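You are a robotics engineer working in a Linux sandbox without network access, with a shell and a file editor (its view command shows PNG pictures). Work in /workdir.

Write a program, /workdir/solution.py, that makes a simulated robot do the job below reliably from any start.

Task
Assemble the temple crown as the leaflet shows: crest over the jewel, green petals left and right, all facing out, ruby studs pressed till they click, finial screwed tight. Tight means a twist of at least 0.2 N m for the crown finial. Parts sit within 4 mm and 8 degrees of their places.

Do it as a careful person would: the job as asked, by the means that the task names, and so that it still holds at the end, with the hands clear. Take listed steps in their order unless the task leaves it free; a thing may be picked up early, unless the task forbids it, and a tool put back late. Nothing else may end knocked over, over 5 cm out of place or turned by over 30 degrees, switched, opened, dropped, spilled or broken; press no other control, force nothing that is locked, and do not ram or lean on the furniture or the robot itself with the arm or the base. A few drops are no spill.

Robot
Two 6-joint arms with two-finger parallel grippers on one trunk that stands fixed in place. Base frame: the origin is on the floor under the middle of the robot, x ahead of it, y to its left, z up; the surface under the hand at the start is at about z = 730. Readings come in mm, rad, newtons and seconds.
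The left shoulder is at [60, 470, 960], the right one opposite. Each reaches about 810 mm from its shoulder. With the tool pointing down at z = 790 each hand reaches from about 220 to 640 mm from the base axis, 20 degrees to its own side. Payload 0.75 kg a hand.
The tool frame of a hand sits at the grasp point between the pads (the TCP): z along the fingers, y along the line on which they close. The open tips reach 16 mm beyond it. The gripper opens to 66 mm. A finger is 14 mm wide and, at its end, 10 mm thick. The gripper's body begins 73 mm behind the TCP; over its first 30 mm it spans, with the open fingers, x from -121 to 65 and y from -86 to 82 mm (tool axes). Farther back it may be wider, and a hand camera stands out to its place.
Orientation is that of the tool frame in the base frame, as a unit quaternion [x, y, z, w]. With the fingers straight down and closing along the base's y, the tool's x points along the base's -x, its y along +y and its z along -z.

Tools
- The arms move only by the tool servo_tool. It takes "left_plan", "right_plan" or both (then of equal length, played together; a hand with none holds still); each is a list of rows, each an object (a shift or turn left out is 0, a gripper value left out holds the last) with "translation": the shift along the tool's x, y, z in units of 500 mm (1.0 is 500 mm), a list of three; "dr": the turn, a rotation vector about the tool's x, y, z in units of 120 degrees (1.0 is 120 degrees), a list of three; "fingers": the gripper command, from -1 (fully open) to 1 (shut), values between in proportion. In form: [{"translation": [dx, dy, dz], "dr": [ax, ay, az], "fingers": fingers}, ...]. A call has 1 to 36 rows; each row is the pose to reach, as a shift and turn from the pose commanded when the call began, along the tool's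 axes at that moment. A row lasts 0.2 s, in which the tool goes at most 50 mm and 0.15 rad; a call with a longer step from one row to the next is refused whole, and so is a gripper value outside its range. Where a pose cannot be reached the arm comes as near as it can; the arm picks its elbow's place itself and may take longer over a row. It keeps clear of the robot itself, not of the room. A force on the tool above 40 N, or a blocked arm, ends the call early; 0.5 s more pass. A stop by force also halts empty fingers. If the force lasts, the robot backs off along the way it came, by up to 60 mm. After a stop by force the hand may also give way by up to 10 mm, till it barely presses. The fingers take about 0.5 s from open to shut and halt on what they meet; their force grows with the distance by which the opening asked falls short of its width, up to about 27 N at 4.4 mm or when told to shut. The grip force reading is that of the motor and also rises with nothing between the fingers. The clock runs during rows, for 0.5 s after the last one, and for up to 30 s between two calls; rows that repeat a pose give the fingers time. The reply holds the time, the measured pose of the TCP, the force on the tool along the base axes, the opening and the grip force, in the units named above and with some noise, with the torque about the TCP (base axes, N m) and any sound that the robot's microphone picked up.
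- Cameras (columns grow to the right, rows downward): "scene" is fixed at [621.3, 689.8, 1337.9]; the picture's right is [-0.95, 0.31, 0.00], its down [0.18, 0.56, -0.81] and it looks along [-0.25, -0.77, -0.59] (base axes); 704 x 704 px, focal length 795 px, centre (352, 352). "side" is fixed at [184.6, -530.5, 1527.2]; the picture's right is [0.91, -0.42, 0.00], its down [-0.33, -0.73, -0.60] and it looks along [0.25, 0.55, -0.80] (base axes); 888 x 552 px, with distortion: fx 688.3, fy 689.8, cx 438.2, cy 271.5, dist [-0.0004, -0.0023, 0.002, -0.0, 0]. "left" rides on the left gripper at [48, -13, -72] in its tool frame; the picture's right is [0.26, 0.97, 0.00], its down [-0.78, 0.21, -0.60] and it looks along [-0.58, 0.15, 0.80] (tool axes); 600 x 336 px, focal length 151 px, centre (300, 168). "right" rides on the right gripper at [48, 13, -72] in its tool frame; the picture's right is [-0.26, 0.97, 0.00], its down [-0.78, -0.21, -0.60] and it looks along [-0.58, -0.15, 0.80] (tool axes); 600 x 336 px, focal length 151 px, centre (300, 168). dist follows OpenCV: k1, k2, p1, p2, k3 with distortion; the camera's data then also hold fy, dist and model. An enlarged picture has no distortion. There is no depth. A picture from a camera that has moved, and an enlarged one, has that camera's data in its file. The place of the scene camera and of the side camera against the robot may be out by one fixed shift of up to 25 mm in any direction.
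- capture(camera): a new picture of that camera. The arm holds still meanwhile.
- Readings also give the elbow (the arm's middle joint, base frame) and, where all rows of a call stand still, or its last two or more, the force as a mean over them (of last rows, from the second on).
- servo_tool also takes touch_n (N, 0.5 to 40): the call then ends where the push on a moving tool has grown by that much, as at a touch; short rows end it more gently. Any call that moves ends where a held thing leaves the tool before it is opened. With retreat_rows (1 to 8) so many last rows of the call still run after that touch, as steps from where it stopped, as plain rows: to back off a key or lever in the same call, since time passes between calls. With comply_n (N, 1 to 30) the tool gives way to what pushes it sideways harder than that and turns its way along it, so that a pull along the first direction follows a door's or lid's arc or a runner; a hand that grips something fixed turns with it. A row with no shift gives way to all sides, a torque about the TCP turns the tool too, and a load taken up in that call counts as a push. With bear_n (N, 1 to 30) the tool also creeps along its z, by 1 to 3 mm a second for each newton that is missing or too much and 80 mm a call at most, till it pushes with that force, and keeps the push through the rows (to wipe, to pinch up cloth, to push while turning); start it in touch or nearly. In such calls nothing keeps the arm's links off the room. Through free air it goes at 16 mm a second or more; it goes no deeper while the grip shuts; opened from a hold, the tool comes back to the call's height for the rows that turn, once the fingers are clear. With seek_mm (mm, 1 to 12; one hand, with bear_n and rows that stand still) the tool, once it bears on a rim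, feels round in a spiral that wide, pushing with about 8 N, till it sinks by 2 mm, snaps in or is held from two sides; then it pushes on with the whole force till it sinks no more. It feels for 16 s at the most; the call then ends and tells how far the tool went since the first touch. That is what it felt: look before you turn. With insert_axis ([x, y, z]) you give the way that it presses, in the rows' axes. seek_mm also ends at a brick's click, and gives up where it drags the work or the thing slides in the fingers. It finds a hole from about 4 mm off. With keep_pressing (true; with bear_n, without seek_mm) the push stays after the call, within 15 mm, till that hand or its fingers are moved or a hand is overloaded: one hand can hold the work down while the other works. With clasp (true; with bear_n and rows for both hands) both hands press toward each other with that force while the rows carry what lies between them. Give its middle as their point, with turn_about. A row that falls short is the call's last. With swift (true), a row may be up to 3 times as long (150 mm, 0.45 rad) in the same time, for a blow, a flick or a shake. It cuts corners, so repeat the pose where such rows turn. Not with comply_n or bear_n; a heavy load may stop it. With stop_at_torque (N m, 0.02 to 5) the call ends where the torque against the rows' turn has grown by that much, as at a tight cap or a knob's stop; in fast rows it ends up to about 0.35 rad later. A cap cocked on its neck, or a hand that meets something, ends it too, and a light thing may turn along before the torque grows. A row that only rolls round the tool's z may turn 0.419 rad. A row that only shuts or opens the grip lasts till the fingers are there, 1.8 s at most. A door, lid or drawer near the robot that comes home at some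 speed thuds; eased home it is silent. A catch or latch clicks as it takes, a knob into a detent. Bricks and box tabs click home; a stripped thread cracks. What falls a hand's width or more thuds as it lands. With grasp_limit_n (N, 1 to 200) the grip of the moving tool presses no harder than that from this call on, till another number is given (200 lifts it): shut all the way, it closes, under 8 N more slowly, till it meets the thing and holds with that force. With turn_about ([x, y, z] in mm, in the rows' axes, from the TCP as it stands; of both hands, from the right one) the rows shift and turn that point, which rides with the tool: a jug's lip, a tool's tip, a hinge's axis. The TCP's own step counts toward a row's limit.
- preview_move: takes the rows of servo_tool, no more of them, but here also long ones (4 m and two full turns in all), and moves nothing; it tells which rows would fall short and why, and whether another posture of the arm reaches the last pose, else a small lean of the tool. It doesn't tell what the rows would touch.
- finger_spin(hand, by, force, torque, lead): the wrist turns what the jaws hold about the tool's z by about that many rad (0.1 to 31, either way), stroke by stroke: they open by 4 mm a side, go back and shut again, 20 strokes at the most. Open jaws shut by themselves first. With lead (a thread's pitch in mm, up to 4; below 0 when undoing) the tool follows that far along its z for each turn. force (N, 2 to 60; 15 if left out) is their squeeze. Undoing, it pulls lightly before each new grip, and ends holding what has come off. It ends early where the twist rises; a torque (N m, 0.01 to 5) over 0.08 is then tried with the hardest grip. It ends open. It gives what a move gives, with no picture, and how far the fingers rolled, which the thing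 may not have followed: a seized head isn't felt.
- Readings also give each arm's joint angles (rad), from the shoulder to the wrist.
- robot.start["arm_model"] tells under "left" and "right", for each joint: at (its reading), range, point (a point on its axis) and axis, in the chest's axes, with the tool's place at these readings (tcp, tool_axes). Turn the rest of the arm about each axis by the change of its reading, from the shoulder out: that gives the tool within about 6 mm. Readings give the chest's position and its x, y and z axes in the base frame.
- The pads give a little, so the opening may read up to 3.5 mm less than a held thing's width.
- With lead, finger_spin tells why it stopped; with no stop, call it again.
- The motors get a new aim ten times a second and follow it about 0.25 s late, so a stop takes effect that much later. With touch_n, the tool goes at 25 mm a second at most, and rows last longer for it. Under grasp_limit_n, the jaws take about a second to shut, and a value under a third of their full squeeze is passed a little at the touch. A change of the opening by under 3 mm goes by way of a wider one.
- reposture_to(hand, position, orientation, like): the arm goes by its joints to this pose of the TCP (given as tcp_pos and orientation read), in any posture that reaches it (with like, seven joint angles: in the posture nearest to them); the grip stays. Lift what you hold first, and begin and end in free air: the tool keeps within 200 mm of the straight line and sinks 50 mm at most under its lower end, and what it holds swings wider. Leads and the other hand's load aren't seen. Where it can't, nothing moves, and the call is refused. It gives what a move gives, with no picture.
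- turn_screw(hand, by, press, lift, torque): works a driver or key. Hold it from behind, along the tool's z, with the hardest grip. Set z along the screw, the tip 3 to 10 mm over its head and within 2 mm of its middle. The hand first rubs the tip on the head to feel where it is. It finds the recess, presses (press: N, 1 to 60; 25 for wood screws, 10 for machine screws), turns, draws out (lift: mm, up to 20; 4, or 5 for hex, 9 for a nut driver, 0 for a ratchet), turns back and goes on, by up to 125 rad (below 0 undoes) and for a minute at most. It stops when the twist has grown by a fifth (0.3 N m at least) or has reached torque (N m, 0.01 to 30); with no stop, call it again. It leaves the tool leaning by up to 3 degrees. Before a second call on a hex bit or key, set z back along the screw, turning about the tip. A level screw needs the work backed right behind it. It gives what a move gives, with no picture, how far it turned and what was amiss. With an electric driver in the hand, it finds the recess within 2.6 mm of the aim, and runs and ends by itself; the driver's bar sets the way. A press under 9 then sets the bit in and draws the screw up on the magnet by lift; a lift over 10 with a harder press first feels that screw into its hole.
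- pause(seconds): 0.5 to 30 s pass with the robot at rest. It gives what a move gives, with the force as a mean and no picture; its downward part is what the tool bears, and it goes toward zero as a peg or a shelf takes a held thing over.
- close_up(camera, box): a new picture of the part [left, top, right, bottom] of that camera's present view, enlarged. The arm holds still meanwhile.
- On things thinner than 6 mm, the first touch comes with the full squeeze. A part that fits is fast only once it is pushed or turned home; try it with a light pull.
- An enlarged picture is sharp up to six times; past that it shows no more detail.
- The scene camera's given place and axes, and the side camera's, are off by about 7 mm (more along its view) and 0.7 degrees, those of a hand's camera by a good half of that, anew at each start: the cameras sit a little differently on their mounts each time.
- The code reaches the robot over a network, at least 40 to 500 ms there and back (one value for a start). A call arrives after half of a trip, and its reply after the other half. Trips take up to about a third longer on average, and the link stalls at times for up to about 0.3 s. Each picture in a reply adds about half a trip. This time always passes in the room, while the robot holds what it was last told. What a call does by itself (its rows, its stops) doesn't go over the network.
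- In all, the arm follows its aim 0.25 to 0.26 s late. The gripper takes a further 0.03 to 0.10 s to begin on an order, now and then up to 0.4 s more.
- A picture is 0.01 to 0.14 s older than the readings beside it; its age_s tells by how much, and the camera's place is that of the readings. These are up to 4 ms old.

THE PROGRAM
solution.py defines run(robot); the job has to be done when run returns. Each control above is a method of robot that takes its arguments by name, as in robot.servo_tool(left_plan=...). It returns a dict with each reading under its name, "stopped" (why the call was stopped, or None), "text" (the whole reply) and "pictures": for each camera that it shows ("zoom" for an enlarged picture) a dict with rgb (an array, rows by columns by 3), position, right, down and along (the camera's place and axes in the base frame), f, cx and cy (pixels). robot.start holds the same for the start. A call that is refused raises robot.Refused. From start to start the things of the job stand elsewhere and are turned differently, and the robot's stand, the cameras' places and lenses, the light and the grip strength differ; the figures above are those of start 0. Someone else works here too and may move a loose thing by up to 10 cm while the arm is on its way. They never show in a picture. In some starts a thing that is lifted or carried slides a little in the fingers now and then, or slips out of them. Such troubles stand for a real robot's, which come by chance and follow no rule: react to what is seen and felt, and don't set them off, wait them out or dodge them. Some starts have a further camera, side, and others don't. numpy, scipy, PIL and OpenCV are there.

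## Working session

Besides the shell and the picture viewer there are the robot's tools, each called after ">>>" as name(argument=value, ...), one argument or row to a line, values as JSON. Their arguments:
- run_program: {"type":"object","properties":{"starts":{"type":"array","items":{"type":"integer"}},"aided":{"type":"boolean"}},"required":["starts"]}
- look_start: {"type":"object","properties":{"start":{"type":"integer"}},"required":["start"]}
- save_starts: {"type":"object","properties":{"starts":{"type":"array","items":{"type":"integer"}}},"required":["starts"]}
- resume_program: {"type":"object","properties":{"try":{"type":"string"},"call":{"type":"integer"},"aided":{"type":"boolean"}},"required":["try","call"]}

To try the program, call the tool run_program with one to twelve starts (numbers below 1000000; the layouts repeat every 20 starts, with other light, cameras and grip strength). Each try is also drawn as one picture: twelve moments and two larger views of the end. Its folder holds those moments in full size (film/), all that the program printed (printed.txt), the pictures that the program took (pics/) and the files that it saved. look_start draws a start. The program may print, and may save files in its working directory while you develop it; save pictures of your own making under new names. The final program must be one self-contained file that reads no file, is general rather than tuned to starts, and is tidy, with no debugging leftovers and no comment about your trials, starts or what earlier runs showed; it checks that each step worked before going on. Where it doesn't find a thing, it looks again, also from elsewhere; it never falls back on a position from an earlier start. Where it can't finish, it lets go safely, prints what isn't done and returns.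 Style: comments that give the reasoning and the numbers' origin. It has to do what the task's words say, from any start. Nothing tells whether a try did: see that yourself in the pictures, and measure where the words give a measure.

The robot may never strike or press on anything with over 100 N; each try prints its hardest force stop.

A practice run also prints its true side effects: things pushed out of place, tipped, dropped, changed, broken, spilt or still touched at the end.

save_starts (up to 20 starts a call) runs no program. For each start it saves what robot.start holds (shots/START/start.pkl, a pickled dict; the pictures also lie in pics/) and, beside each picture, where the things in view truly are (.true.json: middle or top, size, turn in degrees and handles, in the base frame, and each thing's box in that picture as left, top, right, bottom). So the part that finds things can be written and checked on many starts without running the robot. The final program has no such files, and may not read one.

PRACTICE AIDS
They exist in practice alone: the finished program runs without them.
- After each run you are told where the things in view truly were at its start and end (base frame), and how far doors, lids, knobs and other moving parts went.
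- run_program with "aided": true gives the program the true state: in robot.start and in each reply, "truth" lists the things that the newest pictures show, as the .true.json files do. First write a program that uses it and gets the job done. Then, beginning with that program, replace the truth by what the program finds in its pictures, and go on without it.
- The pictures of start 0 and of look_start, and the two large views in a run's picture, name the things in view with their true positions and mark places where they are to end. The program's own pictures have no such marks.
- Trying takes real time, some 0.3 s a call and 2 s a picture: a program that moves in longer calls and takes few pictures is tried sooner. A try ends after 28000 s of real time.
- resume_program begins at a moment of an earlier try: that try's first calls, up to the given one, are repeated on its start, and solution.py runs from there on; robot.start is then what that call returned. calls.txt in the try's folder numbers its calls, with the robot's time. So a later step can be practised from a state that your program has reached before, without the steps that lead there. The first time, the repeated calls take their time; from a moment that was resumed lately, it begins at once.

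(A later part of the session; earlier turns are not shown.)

```bash
cd /workdir; cat src/f_arm.py
```

```text
# ---------------------------------------------------------------------------------------------
# The arms.  Link lengths and joint ranges are those of robot.start["arm_model"].
# ---------------------------------------------------------------------------------------------

UPPER_ARM, FOREARM, HAND = np.array([60.0, 0, 300]), 300.0, 199.7
# Joint angles that are used: inside the ranges, and away from a straight or folded elbow and from
# a straight wrist, where the arm follows badly.
LOWEST = np.array([-2.5, -0.65, 0.55, -2.6, 0.3, -2.9])
HIGHEST = np.array([2.5, 1.15, 2.5, 2.6, 2.1, 2.9])
# Friction lets each joint rest this far on either side of its aim (rad), as steps to and fro show.
PLAY = np.array([3, 11.5, 8, 1.5, 1.5, 4]) * 1e-3
CONTACT = 6.0  # N; in free air, friction reads less than that
STIFFNESS = np.array([100, 250, 200, 45, 80, 10]) * 1e3  # N mm for each rad that a joint is off its aim


def forward(q):
    """Tool poses in the shoulder's frame, for one or many sets of six joint angles."""
    q = np.moveaxis(np.asarray(q, float), -1, 0)
    upper = rz(q[0]) @ ry(q[1])
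    fore = upper @ ry(q[2])
    hand = fore @ rz(q[3]) @ ry(q[4]) @ rz(q[5])
    return pose(upper @ UPPER_ARM + fore[..., 2] * FOREARM + hand[..., 2] * HAND, hand)


def backward(T):
    """Joint angles with the elbow up; beyond the reach the elbow comes out straight."""
    wrist = T[..., :3, 3] - T[..., :3, 2] * HAND
    upper, crank = norm(UPPER_ARM), np.arctan2(UPPER_ARM[0], UPPER_ARM[2])
    bend = np.arccos(np.clip(((wrist ** 2).sum(-1) - upper ** 2 - FOREARM ** 2) / (2 * upper * FOREARM), -1, 1))
    waist = np.arctan2(wrist[..., 1], wrist[..., 0])
    shoulder = (np.arctan2(np.hypot(wrist[..., 0], wrist[..., 1]), wrist[..., 2]) - crank
                - np.arctan2(FOREARM * np.sin(bend), upper + FOREARM * np.cos(bend)))
    M = ry(-shoulder - bend - crank) @ rz(-waist) @ T[..., :3, :3]
    return np.stack([waist, shoulder, bend + crank, np.arctan2(M[..., 1, 2], M[..., 0, 2]),
                     np.arccos(np.clip(M[..., 2, 2], -1, 1)), np.arctan2(M[..., 2, 1], -M[..., 2, 0])], -1)


def slack(q):
    """How far the joints stay inside the angles that are used (rad); below 0 outside them."""
    return np.minimum(q - LOWEST, HIGHEST - q).min(-1)


class Arm:
    """One arm with its hand camera.  Poses are true ones, in the tray frame; joint angles are as read."""

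    # How far the joints' zeros (6), the shoulder's frame (6) and the camera's mount (6) may be off.
    DOUBT = np.r_[0.01, 0.01, 0.02, 0.05, 0.05, 0.05, [15] * 3, [0.01] * 3, [4] * 3, [0.007] * 3]

    def __init__(self, robot, side, tray):
        self.robot, self.side = robot, side
        self.shoulder = np.add(robot.start["chest position"], robot.start["arm_model"][side]["point"][1])
        self.root = inv(tray) @ pose(self.shoulder)
        self.errors, self.sightings, self.nudge = np.zeros(18), [], np.eye(4)
        self.opening, self.gripped, self.heard = 66.0, 0.0, []
        self.take(robot.start)
        # A picture tells the tool's pose too, by its camera's; the two readings differ by a fixed shift.
        self.whole = View(robot.start["pictures"][side])
        told = self.whole.told
        self.mount = pose([48.35, 12.8 if side == "right" else -12.8, -72.4], forward(self.q)[:3, :3].T @ told[:3, :3])
        self.bias = forward(self.q)[:3, 3] - (told @ inv(self.mount))[:3, 3]
        self.resume()
        self.adrift = False

    # --- readings and the calibrated model ---

    def read(self, name):
        return self.reply[f"{self.side}_{name}"]

    def take(self, reply):
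        self.reply = reply
        self.heard += re.findall(r"\w+", " ".join(re.findall("heard:(.*)", reply["text"])))
        self.q = backward(pose(self.read("tcp_pos") - self.shoulder,
                               Rotation.from_quat(self.read("orientation")).as_matrix()))

    @property
    def width(self):
        return self.read("gripper_width")

    @property
    def push(self):
        """The upward force on the tool (N); friction alone reads up to 3 going down and -5 going up."""
        return self.read("wrist_force")[2]

    @property
    def tool(self):
        return self.tool_at(self.q)

    T = tool  # as the carrier of what it holds

    @property
    def lens(self):
        """The camera's pose in the tool frame."""
        return self.mount @ small(self.errors[12:])

    def tool_at(self, q):
        return self.nudge @ self.root @ small(self.errors[6:12]) @ forward(q + self.errors[:6])

    def joints_for(self, T):
        return backward(inv(self.nudge @ self.root @ small(self.errors[6:12])) @ T) - self.errors[:6]

    def learn(self, view, information):
        """Fits the arm's errors to all views of the tray so far, of which this is the newest."""
        # What the model can't follow: about 0.3 mm and 0.1 degrees at the tool.
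        lever = np.eye(6)
        lever[:3, 3:] = np.cross(self.tool[:3, 3], np.eye(3)).T
        rest = lever @ np.linalg.inv(belief(0.3, 0.1)) @ lever.T
        weight = np.linalg.inv(np.linalg.inv(information) + rest)
        self.sightings.append((self.q, inv(view.T), np.linalg.cholesky(weight).T))
        q, tray, roots = (np.array(column) for column in zip(*self.sightings))

        def misfit(e):
            return gap(np.eye(4), self.root @ small(e[6:12]) @ forward(q + e[:6]) @ self.mount @ small(e[12:]) @ tray)

        def residuals(e):
            r = (roots @ misfit(e)[..., None])[..., 0]
            r /= (1 + (r ** 2).sum(1, keepdims=True) / 25) ** 0.25  # one bad fit mustn't spoil the rest
            return np.r_[r.ravel(), e / self.DOUBT]

        self.errors = least_squares(residuals, self.errors, x_scale=self.DOUBT, method="lm").x
        # That rest holds for poses near this one, so it is made up for until the next view.
        self.nudge = small(-rest @ weight @ misfit(self.errors)[-1])

    # --- pictures ---

    def picture(self, at=None, zoom=1):
        """A view from the hand camera, enlarged about the point `at`."""
        whole = self.whole.at(self.tool @ self.lens)
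        half = whole.size / zoom / 2
        middle = whole.size / 2 if at is None else np.clip(whole.project(at), half, whole.size - half)
        reply = self.robot.close_up(camera=self.side, box=np.r_[middle - half, middle + half].tolist())
        view = View(reply["pictures"]["zoom"])
        self.q = backward(shifted(view.told @ inv(self.mount), self.bias))
        view.T = self.tool @ self.lens
        return view

    def links(self, q):
        """The poses of the upper arm and of the forearm."""
        upper = self.root @ pose(R=rz(q[..., 0]) @ ry(q[..., 1]))
        return upper, upper @ pose(UPPER_ARM, ry(q[..., 2]))

    def solids(self, q, width):
        """The two fingers, the hand and the links at these joint angles."""
        tool = self.tool_at(q)
        fingers = [(self, shape, tool @ pose(side * width / 2 * Y)) for side, shape in FINGERS.items()]
        return fingers + [(self, HAND_BODY, tool)] + [(self, LINK, T) for T in self.links(q)]

    # --- moves ---

    def resume(self):
        """Takes the readings for the aim, after the robot has set that by itself."""
        self.aim = self.goal = self.q
        self.sag, self.edge, self.adrift = np.zeros(6), np.zeros(6), True

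    def anchor(self):
        """Makes the aim known again, in free air: rows only tell how far it is to move."""
        q = self.q
        try:
            self.take(self.robot.reposture_to(hand=self.side, position=self.read("tcp_pos"),
                                              orientation=self.read("orientation"), like=self.read("joint angles")))
        except self.robot.Refused:
            return
        self.resume()
        self.aim, self.goal, self.adrift = q, q, False

    def send(self, aims, **options):
        """Plays these aims for the joints, a row each; a row that would be too long is split."""
        aims = np.vstack([self.aim, aims])
        d = gap(forward(aims[:-1]), forward(aims[1:]))
        counts = np.maximum(np.linalg.norm(d[:, :3], axis=1) / 45, np.linalg.norm(d[:, 3:], axis=1) / 0.14) + 1
        aims = np.vstack([np.linspace(a, b, int(n) + 1)[1:] for a, b, n in zip(aims, aims[1:], counts)])
        for first in range(0, len(aims), 36):
            part = aims[first:first + 36]
            steps = gap(np.eye(4), inv(forward(self.aim)) @ forward(part))
            plan = [{"translation": (s[:3] / 500).tolist(), "dr": (s[3:] / (120 * DEG)).tolist(),
                     "fingers": float(np.clip(1 - self.opening / 33, -1, 1))} for s in steps]
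            self.take(self.robot.servo_tool(**{self.side + "_plan": plan}, **options))
            self.aim = part[-1]
            if self.reply["stopped"]:
                self.resume()
                return False
        return True

    def follow(self, goals, opening=None, **options):
        """Leads the joints through the goals, and makes up for sag and friction."""
        aims = []
        for goal in np.clip(goals, LOWEST - 0.1, HIGHEST + 0.05):
            self.edge = np.where(np.abs(goal - self.goal) > 1e-4, np.sign(goal - self.goal), self.edge)
            self.goal = goal
            aims.append(goal + self.sag + PLAY * self.edge)
        if opening is not None:
            self.opening = opening
        return self.send(aims, **options)

    def swing(self, corners, step=35.0, **options):
        """Goes through these joint angles, straight in joint space, and eases off at both ends."""
        corners = np.array([self.goal] + list(corners))
        fine = np.vstack([np.linspace(a, b, 30) for a, b in zip(corners, corners[1:])])
        T = forward(fine)
        d = gap(T[:-1], T[1:])
        # A row may go 50 mm and turn 0.15 rad; the rest is left for the change of friction.
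        cost = np.maximum(np.linalg.norm(d[:, :3], axis=1) / step, np.linalg.norm(d[:, 3:], axis=1) / 0.115)
        way = np.r_[0, np.cumsum(cost + 1e-9)]
        count = int(way[-1]) + 2
        at = np.interp(np.arange(1, count + 1), [0, 1, count - 1, count], [0, 0.5, count - 1.5, count - 1])
        goals = np.array([np.interp(at / (count - 1) * way[-1], way, column) for column in fine.T]).T
        return self.follow(goals, **options)

    def glide(self, T, step=10.0, rest=0, **options):
        """Goes straight to the pose T, at so many mm a row, and rests there for some rows."""
        start = self.tool_at(self.goal)
        d = gap(start, T)
        count = int(max(norm(d[:3]) / step, norm(d[3:]) / 0.1)) + 1
        along = np.minimum(np.arange(1, count + rest + 1) / count, 1)
        return self.follow([self.joints_for(between(start, T, t)) for t in along], **options)

    def grip(self, opening, **options):
        """Sets the fingers; the second row gives them time."""
        return self.follow([self.goal] * 2, opening, **options)

    def miss(self, T, point=(0, 0, 0)):
        """Where a point that rides with the tool is, from where it would be at the pose T."""
        return apply(self.tool, point) - apply(T, point)

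    def levers(self, point):
        """How a point that rides with the tool shifts (mm) and turns with each joint (6 x 6, for a rad)."""
        return gap(self.tool @ pose(point), self.tool_at(self.q + 1e-4 * np.eye(6)) @ pose(point)).T / 1e-4

    def steer(self, T, drop, point):
        """One step down the upright through the pose T, which also corrects the aim sideways."""
        level = shifted(T, self.miss(T, point)[2] * Z)
        here, goal = self.joints_for(level), self.joints_for(shifted(level, -drop * Z))
        # Each move strays by some 0.4 mm, so a small miss is only made up for in part.
        gain = np.interp(norm(self.miss(T, point)[:2]), [0.5, 2], [0.5, 0.9])
        wanted = step = goal - here + gain * (here - self.q)
        # Turning a joint back across its play is unsure by mm.  So where one of the stiff joints would
        # have to for a small step, it waits, as long as the others can stand in for it.
        levers = self.levers(point) * np.c_[[1, 1, 1, 20, 20, 20]]  # a degree counts as 0.35 mm
        waiting = np.zeros(6, bool)
        for joint in (1, 2, 0, 5, 1):
            if step[joint] * self.edge[joint] < 0 and abs(step[joint]) < 0.015:
                trial = waiting | (np.arange(6) == joint)
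                other = np.linalg.lstsq(levers * ~trial, levers @ wanted, rcond=1e-3)[0] * ~trial
                if norm(levers @ (other - wanted)) < 0.45:
                    waiting, step = trial, other
        edge = np.where(step != 0, np.sign(step), self.edge)
        aim = self.goal + self.sag + step + PLAY * edge
        self.goal, self.sag, self.edge = goal, aim - goal - PLAY * edge, edge
        if not self.send(np.linspace(self.aim, aim, int(drop / 8) + 2)[1:]):
            raise Trouble(f"the {self.side} hand was stopped on its way down")

    def descend(self, T, height, within, point=TIP):
        """Goes down through free air until that point is so high over where it is at the pose T, and
        no more than `within` aside.  The arm repeats to half a mm as long as it keeps going one way."""
        spare = 2
        for _ in range(25):
            miss, before = self.miss(T, point), (self.aim, self.goal, self.sag, self.edge)
            left = miss[2] - height
            if left > 0.4 + within / 2:
                self.steer(T, min(left, max(0.6 * left, 2.5 * within)), point)
            elif norm(miss[:2]) > within and left > -1.5 and spare:
                self.steer(T, 0, point)
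                spare -= 1
            else:
                return
            if self.push > CONTACT:  # steering on would only press harder, so the last step is taken back
                blocked = self.miss(T, point)[2] - height > 5
                aim, self.goal, self.sag, self.edge = before
                self.send([aim] * 2)
                if blocked:
                    raise Trouble(f"something is in the way of the {self.side} hand")
                return

    def reach(self, T, within):
        """Goes down to the pose T.  Now and then a step overshoots; then it is done again from higher up."""
        for _ in range(4):
            self.descend(T, 0, within)
            miss = self.miss(T, TIP)
            if abs(miss[2]) < 1.8 and norm(miss[:2]) < within + 1.2:
                return
            self.lift(14 - miss[2], 5)
        raise Trouble(f"the {self.side} hand doesn't get to its grip")

    def lift(self, height, step=15.0):
        """Raises the tool by so many mm as read, which may take a higher aim; False if it is held fast."""
        top = self.tool[2, 3] + height
        for _ in range(4):
            left = top - self.tool[2, 3]
            if left < 2.5:
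                break
            if not self.glide(shifted(self.tool_at(self.goal), left * Z), step) or self.push < -12:
                return False
        return True

    def settle(self):
        """Takes the height at which the tool is held up for its goal."""
        goal = self.tool_at(self.goal)
        self.goal = self.joints_for(shifted(goal, (self.tool[2, 3] - goal[2, 3]) * Z))

    def bear(self, force, point):
        """Bears down on what stops that point, with about so many N beyond the friction, by 2 N a row.

        A lower goal would push sideways as well, since the arm is softer in some ways than in others;
        so each joint's aim is moved by what its share of this force bends it."""
        self.settle()
        bend = -self.levers(point)[2] / STIFFNESS
        aim = self.goal + self.sag + PLAY * np.sign(bend) + force * bend
        self.edge = np.sign(bend)
        return self.send(np.linspace(self.aim, aim, int(abs(force - self.push) / 2) + 2)[1:])

    def relax(self):
        """Stops pushing, without moving: the aims go to the middle of the joints' play."""
        self.settle()
        self.edge = np.zeros(6)
        self.send([self.goal + self.sag] * 2)

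    def roll(self, angle, **options):
        """Turns the last joint to this angle, and keeps the aims of the others."""
        turn = (angle - self.goal[5]) * np.eye(6)[5]
        self.goal = self.goal + turn
        return self.send(np.linspace(self.aim, self.aim + turn, int(abs(turn[5]) / 0.13) + 2)[1:], **options)
```

```bash
cd /workdir; cat src/l_handling.py src/m_carry.py
```

```text
# ---------------------------------------------------------------------------------------------
# Taking and putting
# ---------------------------------------------------------------------------------------------

# Offsets of the tries at a mouth, which takes a part from about 1.5 mm off; each group of tries
# follows a new measurement.
PECKS = [np.zeros((2, 3)), 1.7 * heading(np.array([0, 180, 90, 270]) * DEG),
         2.8 * heading(np.array([45, 225, 135, 315]) * DEG)]


class Handler(Surveyor):
    def take(self, arm, thing, index, turn):
        """Picks a thing up by the grip of this index, with the yaw `turn` among those that look the same."""
        kind = thing.kind
        hold, width = kind.grips[index], kind.widths[index]
        thing.place = thing.place.turned(kind.turns[turn])
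        planned = thing.middle
        self.hover(arm, thing.T @ hold, 45, float(opening_for(width, TAKING)))
        self.take_bearings(arm, thing.middle)
        self.confirm(arm, thing)
        if norm(thing.middle - planned) > 12:
            raise Trouble(f"the {kind.name} has been moved")
        top = apply(thing.T, thing.shape.points)[:, 2].max()
        arm.descend(thing.T @ hold, min(top - apply(thing.T @ hold, TIP)[2] + 10, 26), 3)
        self.confirm(arm, thing)
        T, place = thing.T @ hold, thing.place
        arm.reach(T, 1.0)
        arm.grip(0)
        # The pads give, so the opening reads up to 3.5 mm less than the width.
        if not max(width - 5, width / 3) < arm.width < width + 2:
            self.withdraw(arm)
            raise Trouble(f"the fingers didn't close on the {kind.name}")
        arm.gripped, thing.hold, thing.haunts, thing.fast = arm.width, hold, [place], False
        thing.place = Place(arm, small(gap(pose(), inv(arm.tool) @ T) * [1, 0, 1, 0, 1, 0]) @ inv(hold))
        if self.offering:
            self.offering.grip(float(opening_for(self.offering.width + 3, TAKING)))
        if not arm.lift(place.depth + 10, 4):
            self.let_go(arm, thing, place)
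            raise Trouble(f"the {kind.name} is stuck")
        self.rise(arm)
        self.end_offer()
        self.check_hold(arm, thing)

    def check_hold(self, arm, thing):
        if arm.width < arm.gripped / 2:
            thing.place, thing.lost = Place(None, thing.T), True
            raise Trouble(f"the {thing.kind.name} has slipped out of the fingers")

    def offer(self, arm, thing, q):
        """Holds the thing up for the other hand to take."""
        self.park(self.other(arm))
        self.travel(arm, q)
        self.check_hold(arm, thing)
        self.offering = arm

    def end_offer(self):
        """The hand on top leaves first."""
        if self.offering:
            self.park(self.other(self.offering))
            giver, self.offering = self.offering, None
            self.park(giver)

    def access_as_held(self, arm, thing, place):
        """Where the real grip doesn't serve, the planned one stands in if they differ as a measurement errs."""
        real = inv(thing.place.seat)
        change = gap(thing.hold, real)
        for hold in (real, thing.hold):
            access = Access([arm], self.relief(), thing.kind.held(hold, arm.width + 2), place, PUTTING)
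            if np.isfinite(access.cost[0, 0]) or norm(change[:3]) > 4 or norm(change[3:]) > 7 * DEG:
                break
        return access

    def line_up(self, arm, thing, place, roll=None):
        """Holds the thing just over its place and measures both; returns the place in the yaw to use.
        roll: the angle that the last joint is to have, for a round thing."""
        for _ in range(3):
            access = self.access_as_held(arm, thing, place)
            if np.isinf(access.cost[0, 0]):
                break
            turn = access.turn[0, 0]
            if roll is not None:
                turn = np.abs(arm.joints_for(place.T @ thing.kind.turns @ inv(thing.place.seat))[:, 5] - roll).argmin()
            turned_place = place.turned(thing.kind.turns[turn])
            planned = turned_place.T @ inv(thing.place.seat)
            self.hover(arm, planned, place.depth + 35)
            self.check_hold(arm, thing)
            thing.haunts = [turned_place]
            self.take_bearings(arm, place.T[:3, 3])
            arm.descend(planned, place.depth + 15, 3)
            self.check_hold(arm, thing)
            at = apply(thing.T, thing.shape.low[2] * Z)
            views = [self.look_close(arm, at, thing.shape.radius + 30)] + self.watchers(at, 70, [thing])
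            self.note(views, thing)
            if place.on is not None:
                self.measure_crown(views)
            self.measure_in_hand(arm, thing, views)
            change = gap(planned, turned_place.T @ inv(thing.place.seat))
            if norm(change[:3]) < 6 and norm(change[3:]) < 8 * DEG:
                return turned_place
            self.rise(arm)
        raise Trouble(f"the {thing.kind.name} sits askew in the fingers")

    def sink(self, arm, seat, tip, height, stride):
        """Lowers the tool until the tip is so high over its seat; False if it is held up on the way."""
        for _ in range(60):
            left = arm.miss(seat, tip)[2] - height
            if left < 0.3:
                return True
            if arm.push > CONTACT:
                break
            arm.glide(shifted(arm.tool_at(arm.goal), -np.clip(left + 0.5, 2, stride) * Z), 3)
        return False

    def enter(self, arm, seat, tip, depth):
        """Feels the tip into a mouth that is so high over its seat."""
        arm.descend(seat, depth + 1.8, 0.6, tip)
        # On the mouth's chamfer it takes a few N more to make the arm give way sideways.
        if not self.sink(arm, seat, tip, depth - 4, 2.5):
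            arm.bear(6, tip)
            self.mark("nudge", arm, seat, tip, 5)
        return arm.miss(seat, tip)[2] < depth - 3 or snapped(arm.heard)

    def insert(self, arm, thing, place):
        """Gets the thing started in its place; returns that, the tool's pose there and the thing's tip."""
        for offsets in PECKS:
            turned_place = self.line_up(arm, thing, place)
            seat, tip = turned_place.T @ inv(thing.place.seat), apply(thing.place.seat, thing.shape.low[2] * Z)
            for offset in offsets:
                if not place.depth or self.enter(arm, shifted(seat, offset), tip, place.depth):
                    return turned_place, seat, tip
                arm.relax()
                arm.lift(12, 5)
                self.check_hold(arm, thing)
            self.rise(arm)
        raise Trouble(f"the {thing.kind.name} doesn't go in")

    def put(self, arm, thing, place):
        arm.heard.clear()
        place, seat, tip = self.insert(arm, thing, place)
        if not place.depth:
            arm.descend(seat, 3, 1.5, tip)
        for force in (3, 6, 9, 12):
            self.sink(arm, seat, tip, 1, 12)
            arm.bear(force, tip)
            self.mark("press", arm, seat, tip, force)
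            if arm.miss(seat, tip)[2] < 3.5 and arm.push > CONTACT - 1.5 or snapped(arm.heard):
                break
        else:
            raise Trouble(f"the {thing.kind.name} doesn't go down to its seat")
        if thing.kind is STUD and place.on is not None:
            self.snap(arm, tip)
        self.let_go(arm, thing, place)
        thing.fast = snapped(arm.heard)

    def snap(self, arm, point):
        """Presses harder and harder until a stud is heard to snap in; most do at under 10 N."""
        for force in (7, 12, 17, 22):
            if not snapped(arm.heard):
                arm.bear(force, point)

    def press_home(self, stud):
        """Presses a stud that stands in its hole down with the shut fingertips."""
        pusher = Kind("fingertips", STUD.shape, across(STUD.shape.high[2], 0.0, 0), 36)
        access = Access(self.arms, self.relief(stud), pusher, stud.place, 0)
        i, index = np.unravel_index(access.cost.argmin(), access.cost.shape)
        if np.isinf(access.cost[i, index]):
            raise Trouble("no hand can press on the ruby stud")
        arm, hold = self.arms[i], pusher.turns[access.turn[i, index]] @ pusher.grips[index]
        self.hover(arm, stud.T @ hold, 45, 20)
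        self.take_bearings(arm, stud.middle)
        self.confirm(arm, stud)
        arm.grip(0)
        arm.descend(stud.T @ hold, 7, 0.8)
        arm.heard.clear()
        self.sink(arm, stud.T @ hold, TIP, -3, 2.5)
        self.snap(arm, TIP)
        stud.fast = snapped(arm.heard)
        self.mark("pushed", arm, stud.T @ hold, TIP, stud.fast)
        arm.relax()
        arm.lift(20, 5)
        self.rise(arm, 25)
        if not stud.fast:
            raise Trouble("the ruby stud doesn't click")

    def let_go(self, arm, thing, place):
        arm.relax()
        thing.place, thing.haunts = place, []
        self.withdraw(arm)

    def withdraw(self, arm):
        arm.grip(float(opening_for(arm.width + 2, LEAVING)))
        arm.lift(20, 5)
        self.rise(arm, 25)


def snapped(sounds):
    """Whether a stud is fast after these sounds: it snaps in, and pops out."""
    return [sound for sound in sounds if sound in ("snap", "click", "pop")][-1:] in (["snap"], ["click"])
# ---------------------------------------------------------------------------------------------
# Ways from here to there.  Where no one grip serves at both ends, the part is put down on the
# way and taken anew; one that is upside down or lies on its side is handed from hand to hand.
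# ---------------------------------------------------------------------------------------------

STOP_COST, OFFER_COST = 6.0, 14.0  # on the scale of Access, where a tight squeeze costs 8


class Carrier(Handler):
    def vacant(self, place, but):
        return all(other is but or other.lost or norm(other.T[:2, 3] - place.T[:2, 3]) > 8
                   or abs(other.T[2, 3] - place.T[2, 3]) > 25 for other in self.things)

    def stops(self, thing):
        """The places where this thing can wait, upright."""
        if thing.kind in LEAVES:
            places = PETAL_RACKS + [CREST_RACK]
            if len(self.crown()) < 8:  # later the wide tier is in the way
                places += [Place(self.base, slot(degrees), 15) for degrees in range(0, 360, 45)]
            return [place.turned(pose(R=rz(yaw))) for place in places if self.vacant(place, thing) for yaw in (0, np.pi)]
        if thing.kind is STUD:
            return [place for place in STUD_RACKS if self.vacant(place, thing)]
        return [Place(None, pose(spot)) for spot in self.free_spots(thing)]

    def free_spots(self, thing):
        """Spots on the mat with room for the thing and the fingers, all round the crown."""
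        spots = grid((MAT[0] + 25, MAT[1] - 25), (-300, 300), 10.0).reshape(-1, 3)
        room = int(max(thing.shape.high[:2]) + 22)
        spots = spots[self.relief(thing).rise(pose(spots), np.zeros((1, 3)), [room])[0] <= 0]
        chosen = []
        for spot in sorted(spots, key=lambda spot: norm(spot - self.base.T[:3, 3])):
            if len(chosen) < 14 and all(norm(spot - other) > 45 for other in chosen):
                chosen.append(spot)
        return chosen

    def set_down(self, arm, thing):
        """Frees the hand: at a stop if its grip serves at one, else onto the mat just as the thing is held."""
        R = thing.T[:3, :3]
        level = [Place(None, pose(spot - (thing.shape.points @ R[2]).min() * Z, rz(yaw * DEG) @ R), lean=np.pi / 2)
                 for spot in self.free_spots(thing) for yaw in range(0, 360, 60)]
        for places in (self.stops(thing), level):
            costs = [self.access_as_held(arm, thing, place).cost[0, 0] + self.rng.uniform(0, 2) for place in places]
            if np.isfinite(costs).any():
                self.put(arm, thing, places[np.argmin(costs)])
                thing.lost = places is level  # it may topple
                return
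        raise Trouble(f"there is no place to put the {thing.kind.name} down")

    def onward(self, thing, target):
        """(access, cost from there on) for the target and for each stop on the way to it."""
        relief = self.relief(thing)
        goal = Access(self.arms, relief, thing.kind, target, PUTTING)
        stops = [Access(self.arms, relief, thing.kind, place, TAKING) for place in self.stops(thing)]
        ways = [(goal, 0.0)]
        for _ in range(2):
            ways = ways[:1] + [(stop, STOP_COST + min(best_carry(stop, access)[0] + cost for access, cost in ways))
                               for stop in stops]
        return ways

    def offer_for(self, thing, source, ways):
        """The best way of holding the thing up for the other hand: cost, arm's and grip's index, joints."""
        kind, best = thing.kind, (np.inf,)
        middle = (self.arms[0].root[:3, 3] + self.arms[1].root[:3, 3]) / 2
        spots = pose(middle + box((220, 300), (-80, 0, 80), (40, 100)))
        T = (spots[:, None] @ pose(R=rz(np.arange(0, 360, 15) * DEG))).reshape(-1, 4, 4)
        for flat in np.argsort(source.cost, axis=None)[:12]:
            i, index = np.unravel_index(flat, source.cost.shape)
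            giver, width = self.arms[i], kind.widths[index]
            q = giver.joints_for(T @ kind.grips[index])
            passage = Passage(giver, self.relief(thing), width, [])
            room = np.where(passage.grade(q) == len(Passage.ASIDE), slack(q), -1)
            for k in np.argsort(-room)[:3]:
                cost = source.cost[i, index] + OFFER_COST + 3 * ramp(room[k], 0.5, 0)
                if room[k] > 0.05 and cost < best[0]:
                    relief = self.relief(thing, more=[solid[1:] for solid in giver.solids(q[k], width)])
                    taking = Access(self.arms, relief, kind, Place(None, T[k]), TAKING)
                    taking.cost[i] = np.inf
                    cost += min(best_carry(taking, access)[0] + rest for access, rest in ways)
                    best = min(best, (cost, i, index, q[k]), key=lambda way: way[0])
        return best

    def source(self, thing):
        more = [solid[1:] for solid in self.offering.solids(self.offering.q, self.offering.width)] if self.offering else []
        return Access(self.arms, self.relief(thing, more=more), thing.kind, thing.place, TAKING)

    def next_leg(self, things, target, whim):
        """The cheapest start toward the target for any of these things, which are alike:
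        thing, arm, grip's index, yaw's index, and the place to put it or the joints to offer it at.
        whim: how much chance adds to the costs, so that what has failed is tried in another way."""
        sources, legs = [self.source(thing) for thing in things], []
        for source in sources:
            source.cost += self.rng.uniform(0, whim, source.cost.shape)

        def consider(thing, source, ways):
            for access, rest in ways:
                cost, i, index = best_carry(source, access)
                legs.append((cost + rest, thing, self.arms[i], index, source.turn[i, index], access.place))

        for thing, source in zip(things, sources):
            consider(thing, source, [(Access(self.arms, self.relief(thing), thing.kind, target, PUTTING), 0)])
        if min(leg[0] for leg in legs) > STOP_COST:
            for thing, source in zip(things, sources):
                ways = self.onward(thing, target)
                consider(thing, source, ways)
                if min(leg[0] for leg in legs) > OFFER_COST + 6 and not self.offering:
                    cost, *way = self.offer_for(thing, source, ways)
                    if way:
                        legs.append((cost, thing, self.arms[way[0]], way[1], source.turn[way[0], way[1]], way[2]))
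        best = min(legs, key=lambda leg: leg[0])
        if np.isinf(best[0]):
            raise Trouble(f"no hand can get the {things[0].kind.name} to its place")
        self.chosen(best)
        return best[1:]

    def fetch(self, things, target, whim):
        """Returns an arm and the one of these things that it holds by a grip that serves at the target."""
        for _ in range(5):
            thing, arm, index, turn, end = self.next_leg(things, target, whim)
            self.take(arm, thing, index, turn)
            if end is target:
                return arm, thing
            if isinstance(end, Place):
                self.put(arm, thing, end)
            else:
                self.offer(arm, thing, end)
            things = [thing]
        raise Trouble(f"the {things[0].kind.name} gets no nearer to its place")
```

```bash
cd /workdir; cat src/n_screw.py src/o_job.py; cat dev/hooks.py dev/full.py
```

```text
# ---------------------------------------------------------------------------------------------
# The finial.  Only the last joint turns it: then the rest of the arm stands still, and the base,
# which slides at 3 N, isn't dragged about.
# ---------------------------------------------------------------------------------------------

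FINIAL_SEAT, THREAD_START, PITCH = 164.0, 6.3, 1.0  # over the mat, over the seat, and mm a turn
STROKE = 2.5  # the joint goes this far to either side (rad)
ADVANCE = PITCH * STROKE / np.pi  # mm a stroke
# Twists as read, in N m.  The joint's friction reads 0.06 and comes on top of the 0.2 that is asked
# for; while the thread runs, the reading stays under 0.2.
SEATED, TIGHT = 0.22, 0.27
UPRIGHT = np.argmin(FINIAL.grips[:, 2, 2])  # the index of the grip for turning
ROOM_TO_TURN = FINIAL.widths[UPRIGHT] + 10  # the fingers' opening while they go back


def twist(arm):
    return arm.read("moment")[2]


class Screwer(Carrier):
    def start_thread(self, arm, finial, place):
        """Sets the finial on the spindle's end, and gives it most of a turn before it lets go."""
        for _ in range(4):
            turned_place = self.line_up(arm, finial, place, -STROKE)
            # The fingers touch only near their tips, which mustn't get under the collar.
            if not 2.5 < apply(inv(finial.place.seat), TIP)[2] < 10:
                raise Trouble("the finial sits badly in the fingers")
            seat, tip = turned_place.T @ inv(finial.place.seat), finial.place.seat[:3, 3]
            arm.descend(seat, THREAD_START + 2.5, 0.6, tip)
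            self.sink(arm, seat, tip, THREAD_START - 1.5, 2.5)
            arm.bear(2, tip)
            # On the spindle's rim it stands only 2 mm higher, which the readings can't tell; but it stands aside.
            views = [self.look_close(arm, finial.middle, 50)] + self.watchers(finial.middle - 20 * Z, 70, [finial])
            self.note(views, finial)
            self.measure_crown(views)
            self.measure_in_hand(arm, finial, views)
            self.mark("thread", arm, place.T @ inv(finial.place.seat), finial.place.seat[:3, 3], 0)
            if norm((finial.T - place.T)[:2, 3]) < 1.8:
                finial.place, finial.haunts = turned_place.turned(pose((THREAD_START - ADVANCE) * Z)), []
                self.stroke(arm, THREAD_START)
                return
            arm.relax()
            arm.lift(12, 5)
            self.rise(arm)
        raise Trouble("the finial doesn't go onto the spindle")

    def turn_on(self, arm, angle):
        """Turns the finial on by this angle; returns the twist."""
        if not arm.roll(arm.goal[5] + angle) or abs(arm.width - FINIAL.widths[UPRIGHT]) > 3.5:
            raise Trouble("the finial doesn't turn with the fingers")
        self.mark_twist("roll", arm, TIP)
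        return twist(arm)

    def tighten(self, arm):
        """Turns on in small steps until the twist grows no more; True if it is tight then.

        The fingers slip at about 0.3 N m, so the thread is safe.  A few N of push keep the base from
        turning along; more would use up the fingers' friction."""
        arm.bear(5, TIP)
        twists = []
        while len(twists) < 25 and arm.goal[5] < STROKE + 0.5:
            twists.append(self.turn_on(arm, 0.04))
            if len(twists) >= 10 and np.mean(twists[-5:]) < np.mean(twists[-10:-5]) + 0.01:
                break
        self.mark_twist(f"tightened {np.round(twists, 2).tolist()}", arm, TIP)
        return len(twists) >= 5 and np.mean(twists[-5:]) > TIGHT

    def stroke(self, arm, height):
        """Turns a finial that stands so high over its seat to the stroke's end, and opens; True if it comes tight."""
        near = height < ADVANCE + 0.8  # the pictures give the height to about half a mm
        try:
            while arm.goal[5] < STROKE - 0.01:
                twisted = self.turn_on(arm, min(0.2 if near else 0.85, STROKE - arm.goal[5]))
                if twisted > (SEATED if near else TIGHT) and self.turn_on(arm, 0.04) > SEATED:
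                    return self.tighten(arm)
            return False
        finally:
            arm.roll(arm.q[5])
            arm.relax()
            arm.grip(ROOM_TO_TURN)

    def measure_height(self, arm, finial, place):
        """Finds how far over its seat the finial stands on the spindle, with the fingers open."""
        at = finial.middle
        views = [self.look_close(arm, at - 15 * Z, 65)] + self.watchers(at - 40 * Z, 90, [finial])
        self.note(views, finial)
        self.measure_crown(views)
        poses = shifted(place.T, np.outer(np.arange(-1, 9.0), Z))
        fit = self.seek([finial], views, poses, 1.0, lambda T: belief([0.5, 0.5, 2], 0.5))
        if fit.sought > 20 and fit.share < SOME_FIT:
            finial.lost = True
            raise Trouble("the finial has come off the spindle")
        finial.move(fit.T)
        return finial.T[2, 3] - FINIAL_SEAT

    def screw_down(self, finial, place):
        """Turns a finial that has caught on the thread, stroke by stroke, until it is tight on its seat."""
        def grip_poses():
            return pose(finial.T[:3, 3]) @ FINIAL.turns @ FINIAL.grips[UPRIGHT]

        def grip_pose():
            return min(grip_poses(), key=lambda T: abs(arm.joints_for(T)[5] + STROKE))

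        arm = next((arm for arm in self.arms if norm(arm.miss(grip_poses()[0], TIP)) < 10), None)
        if arm is None:
            arm = max(self.arms, key=lambda arm: slack(arm.joints_for(grip_poses())).max())
            self.hover(arm, grip_pose(), 55, ROOM_TO_TURN)
            self.take_bearings(arm, finial.middle)
            arm.descend(grip_pose(), 20, 2)
        tight = False
        for _ in range(int(THREAD_START / ADVANCE) + 6):
            if not tight:
                arm.roll(-STROKE)
            height = self.measure_height(arm, finial, place)
            self.mark_twist(f"height {height:.1f}", arm, TIP)
            if tight:
                break
            arm.reach(grip_pose(), 0.6)
            arm.grip(0)
            arm.bear(2, TIP)
            tight = self.stroke(arm, height)
        arm.lift(20, 5)
        self.rise(arm, 25)
        finial.fast = tight and height < 2
        if not finial.fast:
            raise Trouble("the finial doesn't come tight on its seat")
# ---------------------------------------------------------------------------------------------
# The job
# ---------------------------------------------------------------------------------------------

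ATTEMPTS = 6


class Job(Screwer):
    def __init__(self, robot):
        super().__init__(robot)
        self.steps = []
        self.mounted = {}  # the thing in each of the leaflet's places

    def leaflet(self):
        """The leaflet's steps in their order, as (kind, place); the jewel is under the slot at 180 degrees."""
        def in_slots(kind, *angles):
            return [(kind, Place(self.base, slot(degrees), 15)) for degrees in angles]

        def on_spindle(kind, height, **more):
            return [(kind, Place(self.base, pose(height * Z), SPINDLE_TOP - height, **more))]

        wide = next(thing for thing in self.things if thing.kind is WIDE_TIER)
        return (in_slots(CREST, 180) + in_slots(RED_PETAL, 45, 135, 315, 225) + in_slots(GREEN_PETAL, 90, 270)
                + on_spindle(WIDE_TIER, BASE_TOP) + [(STUD, Place(wide, pose(hole), 7)) for hole in STUD_HOLES]
                + on_spindle(ROUND_TIER, 92) + on_spindle(RING, 124) + on_spindle(SMALL_TIER, 137)
                + on_spindle(FINIAL, FINIAL_SEAT, lean=3 * DEG) + in_slots(HALO, 0))

    def free_hands(self):
        """Takes the hands up from wherever a step broke off, and puts down what they hold."""
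        for arm in sorted(self.arms, key=lambda arm: arm is self.offering):
            if not self.parked(arm):
                if arm.push > CONTACT:
                    arm.relax()
                self.rise(arm)
        self.end_offer()
        for arm in self.arms:
            for thing in self.held_by(arm):
                self.check_hold(arm, thing)
                self.set_down(arm, thing)

    def try_to_mount(self, kind, place, whim):
        spare = [thing for thing in self.things if thing.kind is kind and thing not in self.mounted.values()]
        thing = next((thing for thing in spare if thing.place.origin is place), None)
        if thing is None:
            arm, thing = self.fetch(spare, place, whim)
            if kind is FINIAL:
                self.start_thread(arm, thing, place)
            else:
                self.put(arm, thing, place)
                self.inspect(arm, thing)
        if kind is FINIAL and not thing.fast:
            self.screw_down(thing, place)
        if kind is STUD and not thing.fast:
            self.press_home(thing)
        self.mounted[place] = thing

    def mount(self, kind, place):
        for attempt in range(ATTEMPTS):
            try:
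                if attempt:
                    self.free_hands()
                self.survey()
                return self.try_to_mount(kind, place, 3.0 * attempt)
            except Trouble as trouble:
                print(f"Trouble with the {kind.name}: {trouble}.")
        raise Trouble(f"the {kind.name} isn't on after {ATTEMPTS} attempts")

    def check_crown(self):
        """Looks the whole crown over; what isn't in its place any more no longer counts as mounted."""
        views = self.views_around(self.base.T[:3, 3] + 90 * Z, 125, self.crown())
        self.measure_crown(views)
        for place, thing in list(self.mounted.items()):
            seen = self.seen_in_place(thing, views)
            if not seen and seen is not None:
                self.look_again(thing)
            if thing.lost:
                del self.mounted[place]

    def assemble(self):
        self.calibrate()
        self.take_stock()
        self.steps = self.leaflet()
        for _ in range(2):
            for kind, place in self.steps:
                if place not in self.mounted:
                    self.mount(kind, place)
                    self.step_done(kind)
            self.check_crown()
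            if len(self.mounted) == len(self.steps):
                return
        raise Trouble("a part has come out of its place again")

    def leave(self):
        """Lets go of everything and takes the hands away."""
        for action in (self.free_hands, self.free_hands, lambda: [self.park(arm) for arm in self.arms]):
            try:
                action()
            except Trouble as trouble:
                print(f"Trouble in leaving: {trouble}.")


def run(robot):
    job = None
    try:
        job = Job(robot)
        job.assemble()
        print("The crown is assembled.")
    except (Trouble, robot.Refused) as trouble:
        undone = [kind.name for kind, place in job.steps if place not in job.mounted] if job and job.steps else ["all"]
        print(f"Not finished: {trouble}.  Still to be put on: {', '.join(undone)}.")
    if job:
        job.leave()
def wrap_log(cls,name,after):
    f=getattr(cls,name)
    def g(s,*a,**k):
        ctx=after(s,a,None,True); r=f(s,*a,**k); after(s,a,r,ctx); return r
    setattr(cls,name,g)
def _seek(s,a,r,ctx):
    if ctx is True: return a[0][0].T.copy()
    g=gap(ctx,r.T); P('  fit',a[0][0].kind.name,len(a[1]),'v',r.hits,round(r.share,2),g[:3],g[3:]/DEG)
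wrap_log(Finder,'seek',_seek)
def _settle(s,a,r,ctx):
    pt=a[3] if len(a)>3 else TIP
    if ctx is True: return (ROBOT.n,s.miss(a[0],pt))
    if a[2]<2: P('  descend',ctx[1],'->',s.miss(a[0],pt),'in',ROBOT.n-ctx[0],'turn',gap(a[0],s.tool)[3:]/DEG)
wrap_log(Arm,'descend',_settle)
def _sink(s,a,r,ctx):
    if ctx is True: return ROBOT.n
    P('  sink to',a[3],r,a[0].miss(a[1],a[2]),'in',ROBOT.n-ctx,'F',a[0].read('wrist_force'))
wrap_log(Handler,'sink',_sink)
def _grip(s,a,r,ctx):
    if ctx is True: return s.tool
    P('  grip',a[0],'w',s.width,'f',s.read('finger_force'),'moved',gap(ctx,s.tool)[:3])
wrap_log(Arm,'grip',_grip)
def note(s,views,thing):
    dump(([slim(v) for v in views],[(t.kind.name,t.T) for t in [thing]+s.crown()]),f'p{ROBOT.n:04d}_{thing.kind.name.replace(" ","")}.pkl')
Finder.note=note
def noted_verdict(s,t,f,views):
    P('  verdict',t.kind.name,f.hits,round(f.share,2))
    if views: s.note(views,t)
Finder.noted_verdict=noted_verdict
def mark_twist(s,w,A,tip): P('  ',w,'q6 %.3f'%A.q[5],'tip',apply(A.tool,tip)-s.base.T[:3,3]-164*Z,'w',A.width,'F',A.read('wrist_force'),'M',A.read('moment'))
Finder.mark_twist=mark_twist
def step_done(s,kind):
    t=list(s.mounted.values())[-1]; o=getattr(s,'o',None)
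    tr=[(x['centre'],x['yaw'],x['tilt']) for x in ROBOT.last.get('truth',[]) if kind.name in x['name'] and norm(x['centre']-o-t.middle)<20] if o is not None else ''
    P('DONE',kind.name,'truth',tr,'model',t.middle+(0 if o is None else o),'base',s.base.T[:2,3],round(rotvec(s.base.T[:3,:3])[2]/DEG,1),'cpu',round(time.process_time())); checkpoint(s)
Finder.step_done=step_done
_print=print
def print(*a,**k):
    if 'file' not in k: P('PRINT',*a)
    _print(*a,**k)
def mark(s,what,arm,seat,tip,x): P('  ',what,x,arm.miss(seat,tip),'F',arm.read('wrist_force'),'w',arm.width)
Finder.mark=mark
def chosen(s,b):
    t,A,g=b[1],b[2],b[3]; G=t.kind.grips[g]; e=b[5]
    P('==',t.kind.name,t.T[:3,3],'->',e.T[:3,3] if isinstance(e,Place) else ('offer',e,A.tool_at(e)[:3,3]),A.side[0].upper(),round(b[0],1),'lean',round(np.arctan2(-G[2,0],-G[2,2])/DEG))
Finder.chosen=chosen
TRACE=[]
_send=Arm.send
def send(s,aims,**o):
    q0=s.q.copy(); a0=s.aim.copy(); r=_send(s,aims,**o)
    TRACE.append(dict(n=ROBOT.n,t=ROBOT.clock,side=s.side,a0=a0,q0=q0,aims=np.array(aims),q=s.q.copy(),goal=s.goal.copy(),F=np.array(s.read('wrist_force')),M=np.array(s.read('moment')),w=s.width,ok=r,by=[sys._getframe(k).f_code.co_name for k in (1,2,3)]))
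    with open('trace.pkl','ab') as h: pickle.dump(TRACE.pop(),h)
    return r
Arm.send=send
def slim(v):
    v=copy.copy(v); v.solids=[(o.kind.name if isinstance(o,Thing) else getattr(o,'side',o),SHAPEID.get(id(sh)),T) for o,sh,T in v.solids]; return v
SHAPES=[FINGERS[1],FINGERS[-1],HAND_BODY,LINK]+RACK_SHAPES+[k.shape for k in (BASE,RED_PETAL,GREEN_PETAL,CREST,HALO,WIDE_TIER,ROUND_TIER,RING,SMALL_TIER,STUD,FINIAL)]+[SLAB]
SHAPEID={id(s):i for i,s in enumerate(SHAPES)}
def note_found(s,views,spot,found):
    dump(([slim(v) for v in views],spot,[(t.kind.name,t.T) for t in s.things if not t.lost],[(t.kind.name,f.T,f.hits,f.share) for f,t in found]),f'id{ROBOT.n:04d}.pkl')
    P('identify',spot,len(views),' '.join(f'{t.kind.name.split()[0]}{"^" if f.T[2,2]>0.5 else "v"}:{f.hits}/{f.share:.2f}' for f,t in sorted(found,key=lambda p:-p[0].share)[:4]))
Finder.note_found=note_found
def note_overview(s,v,depth):
    if not hasattr(v,'noted'): v.noted=1; dump(slim(v),f'ov{ROBOT.n:04d}.pkl')
Finder.note_overview=note_overview
_run=run; _init=Job.__init__
def init(s,robot):
    _init(s,robot); tr={t['name']:t for t in robot.start.get('truth',[])}
    if 'gold crest' in tr: s.o=np.array(tr['gold crest']['centre'])-[100,-160,46]
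Job.__init__=init
@guarded
def run(robot): _run(begin(robot))
```

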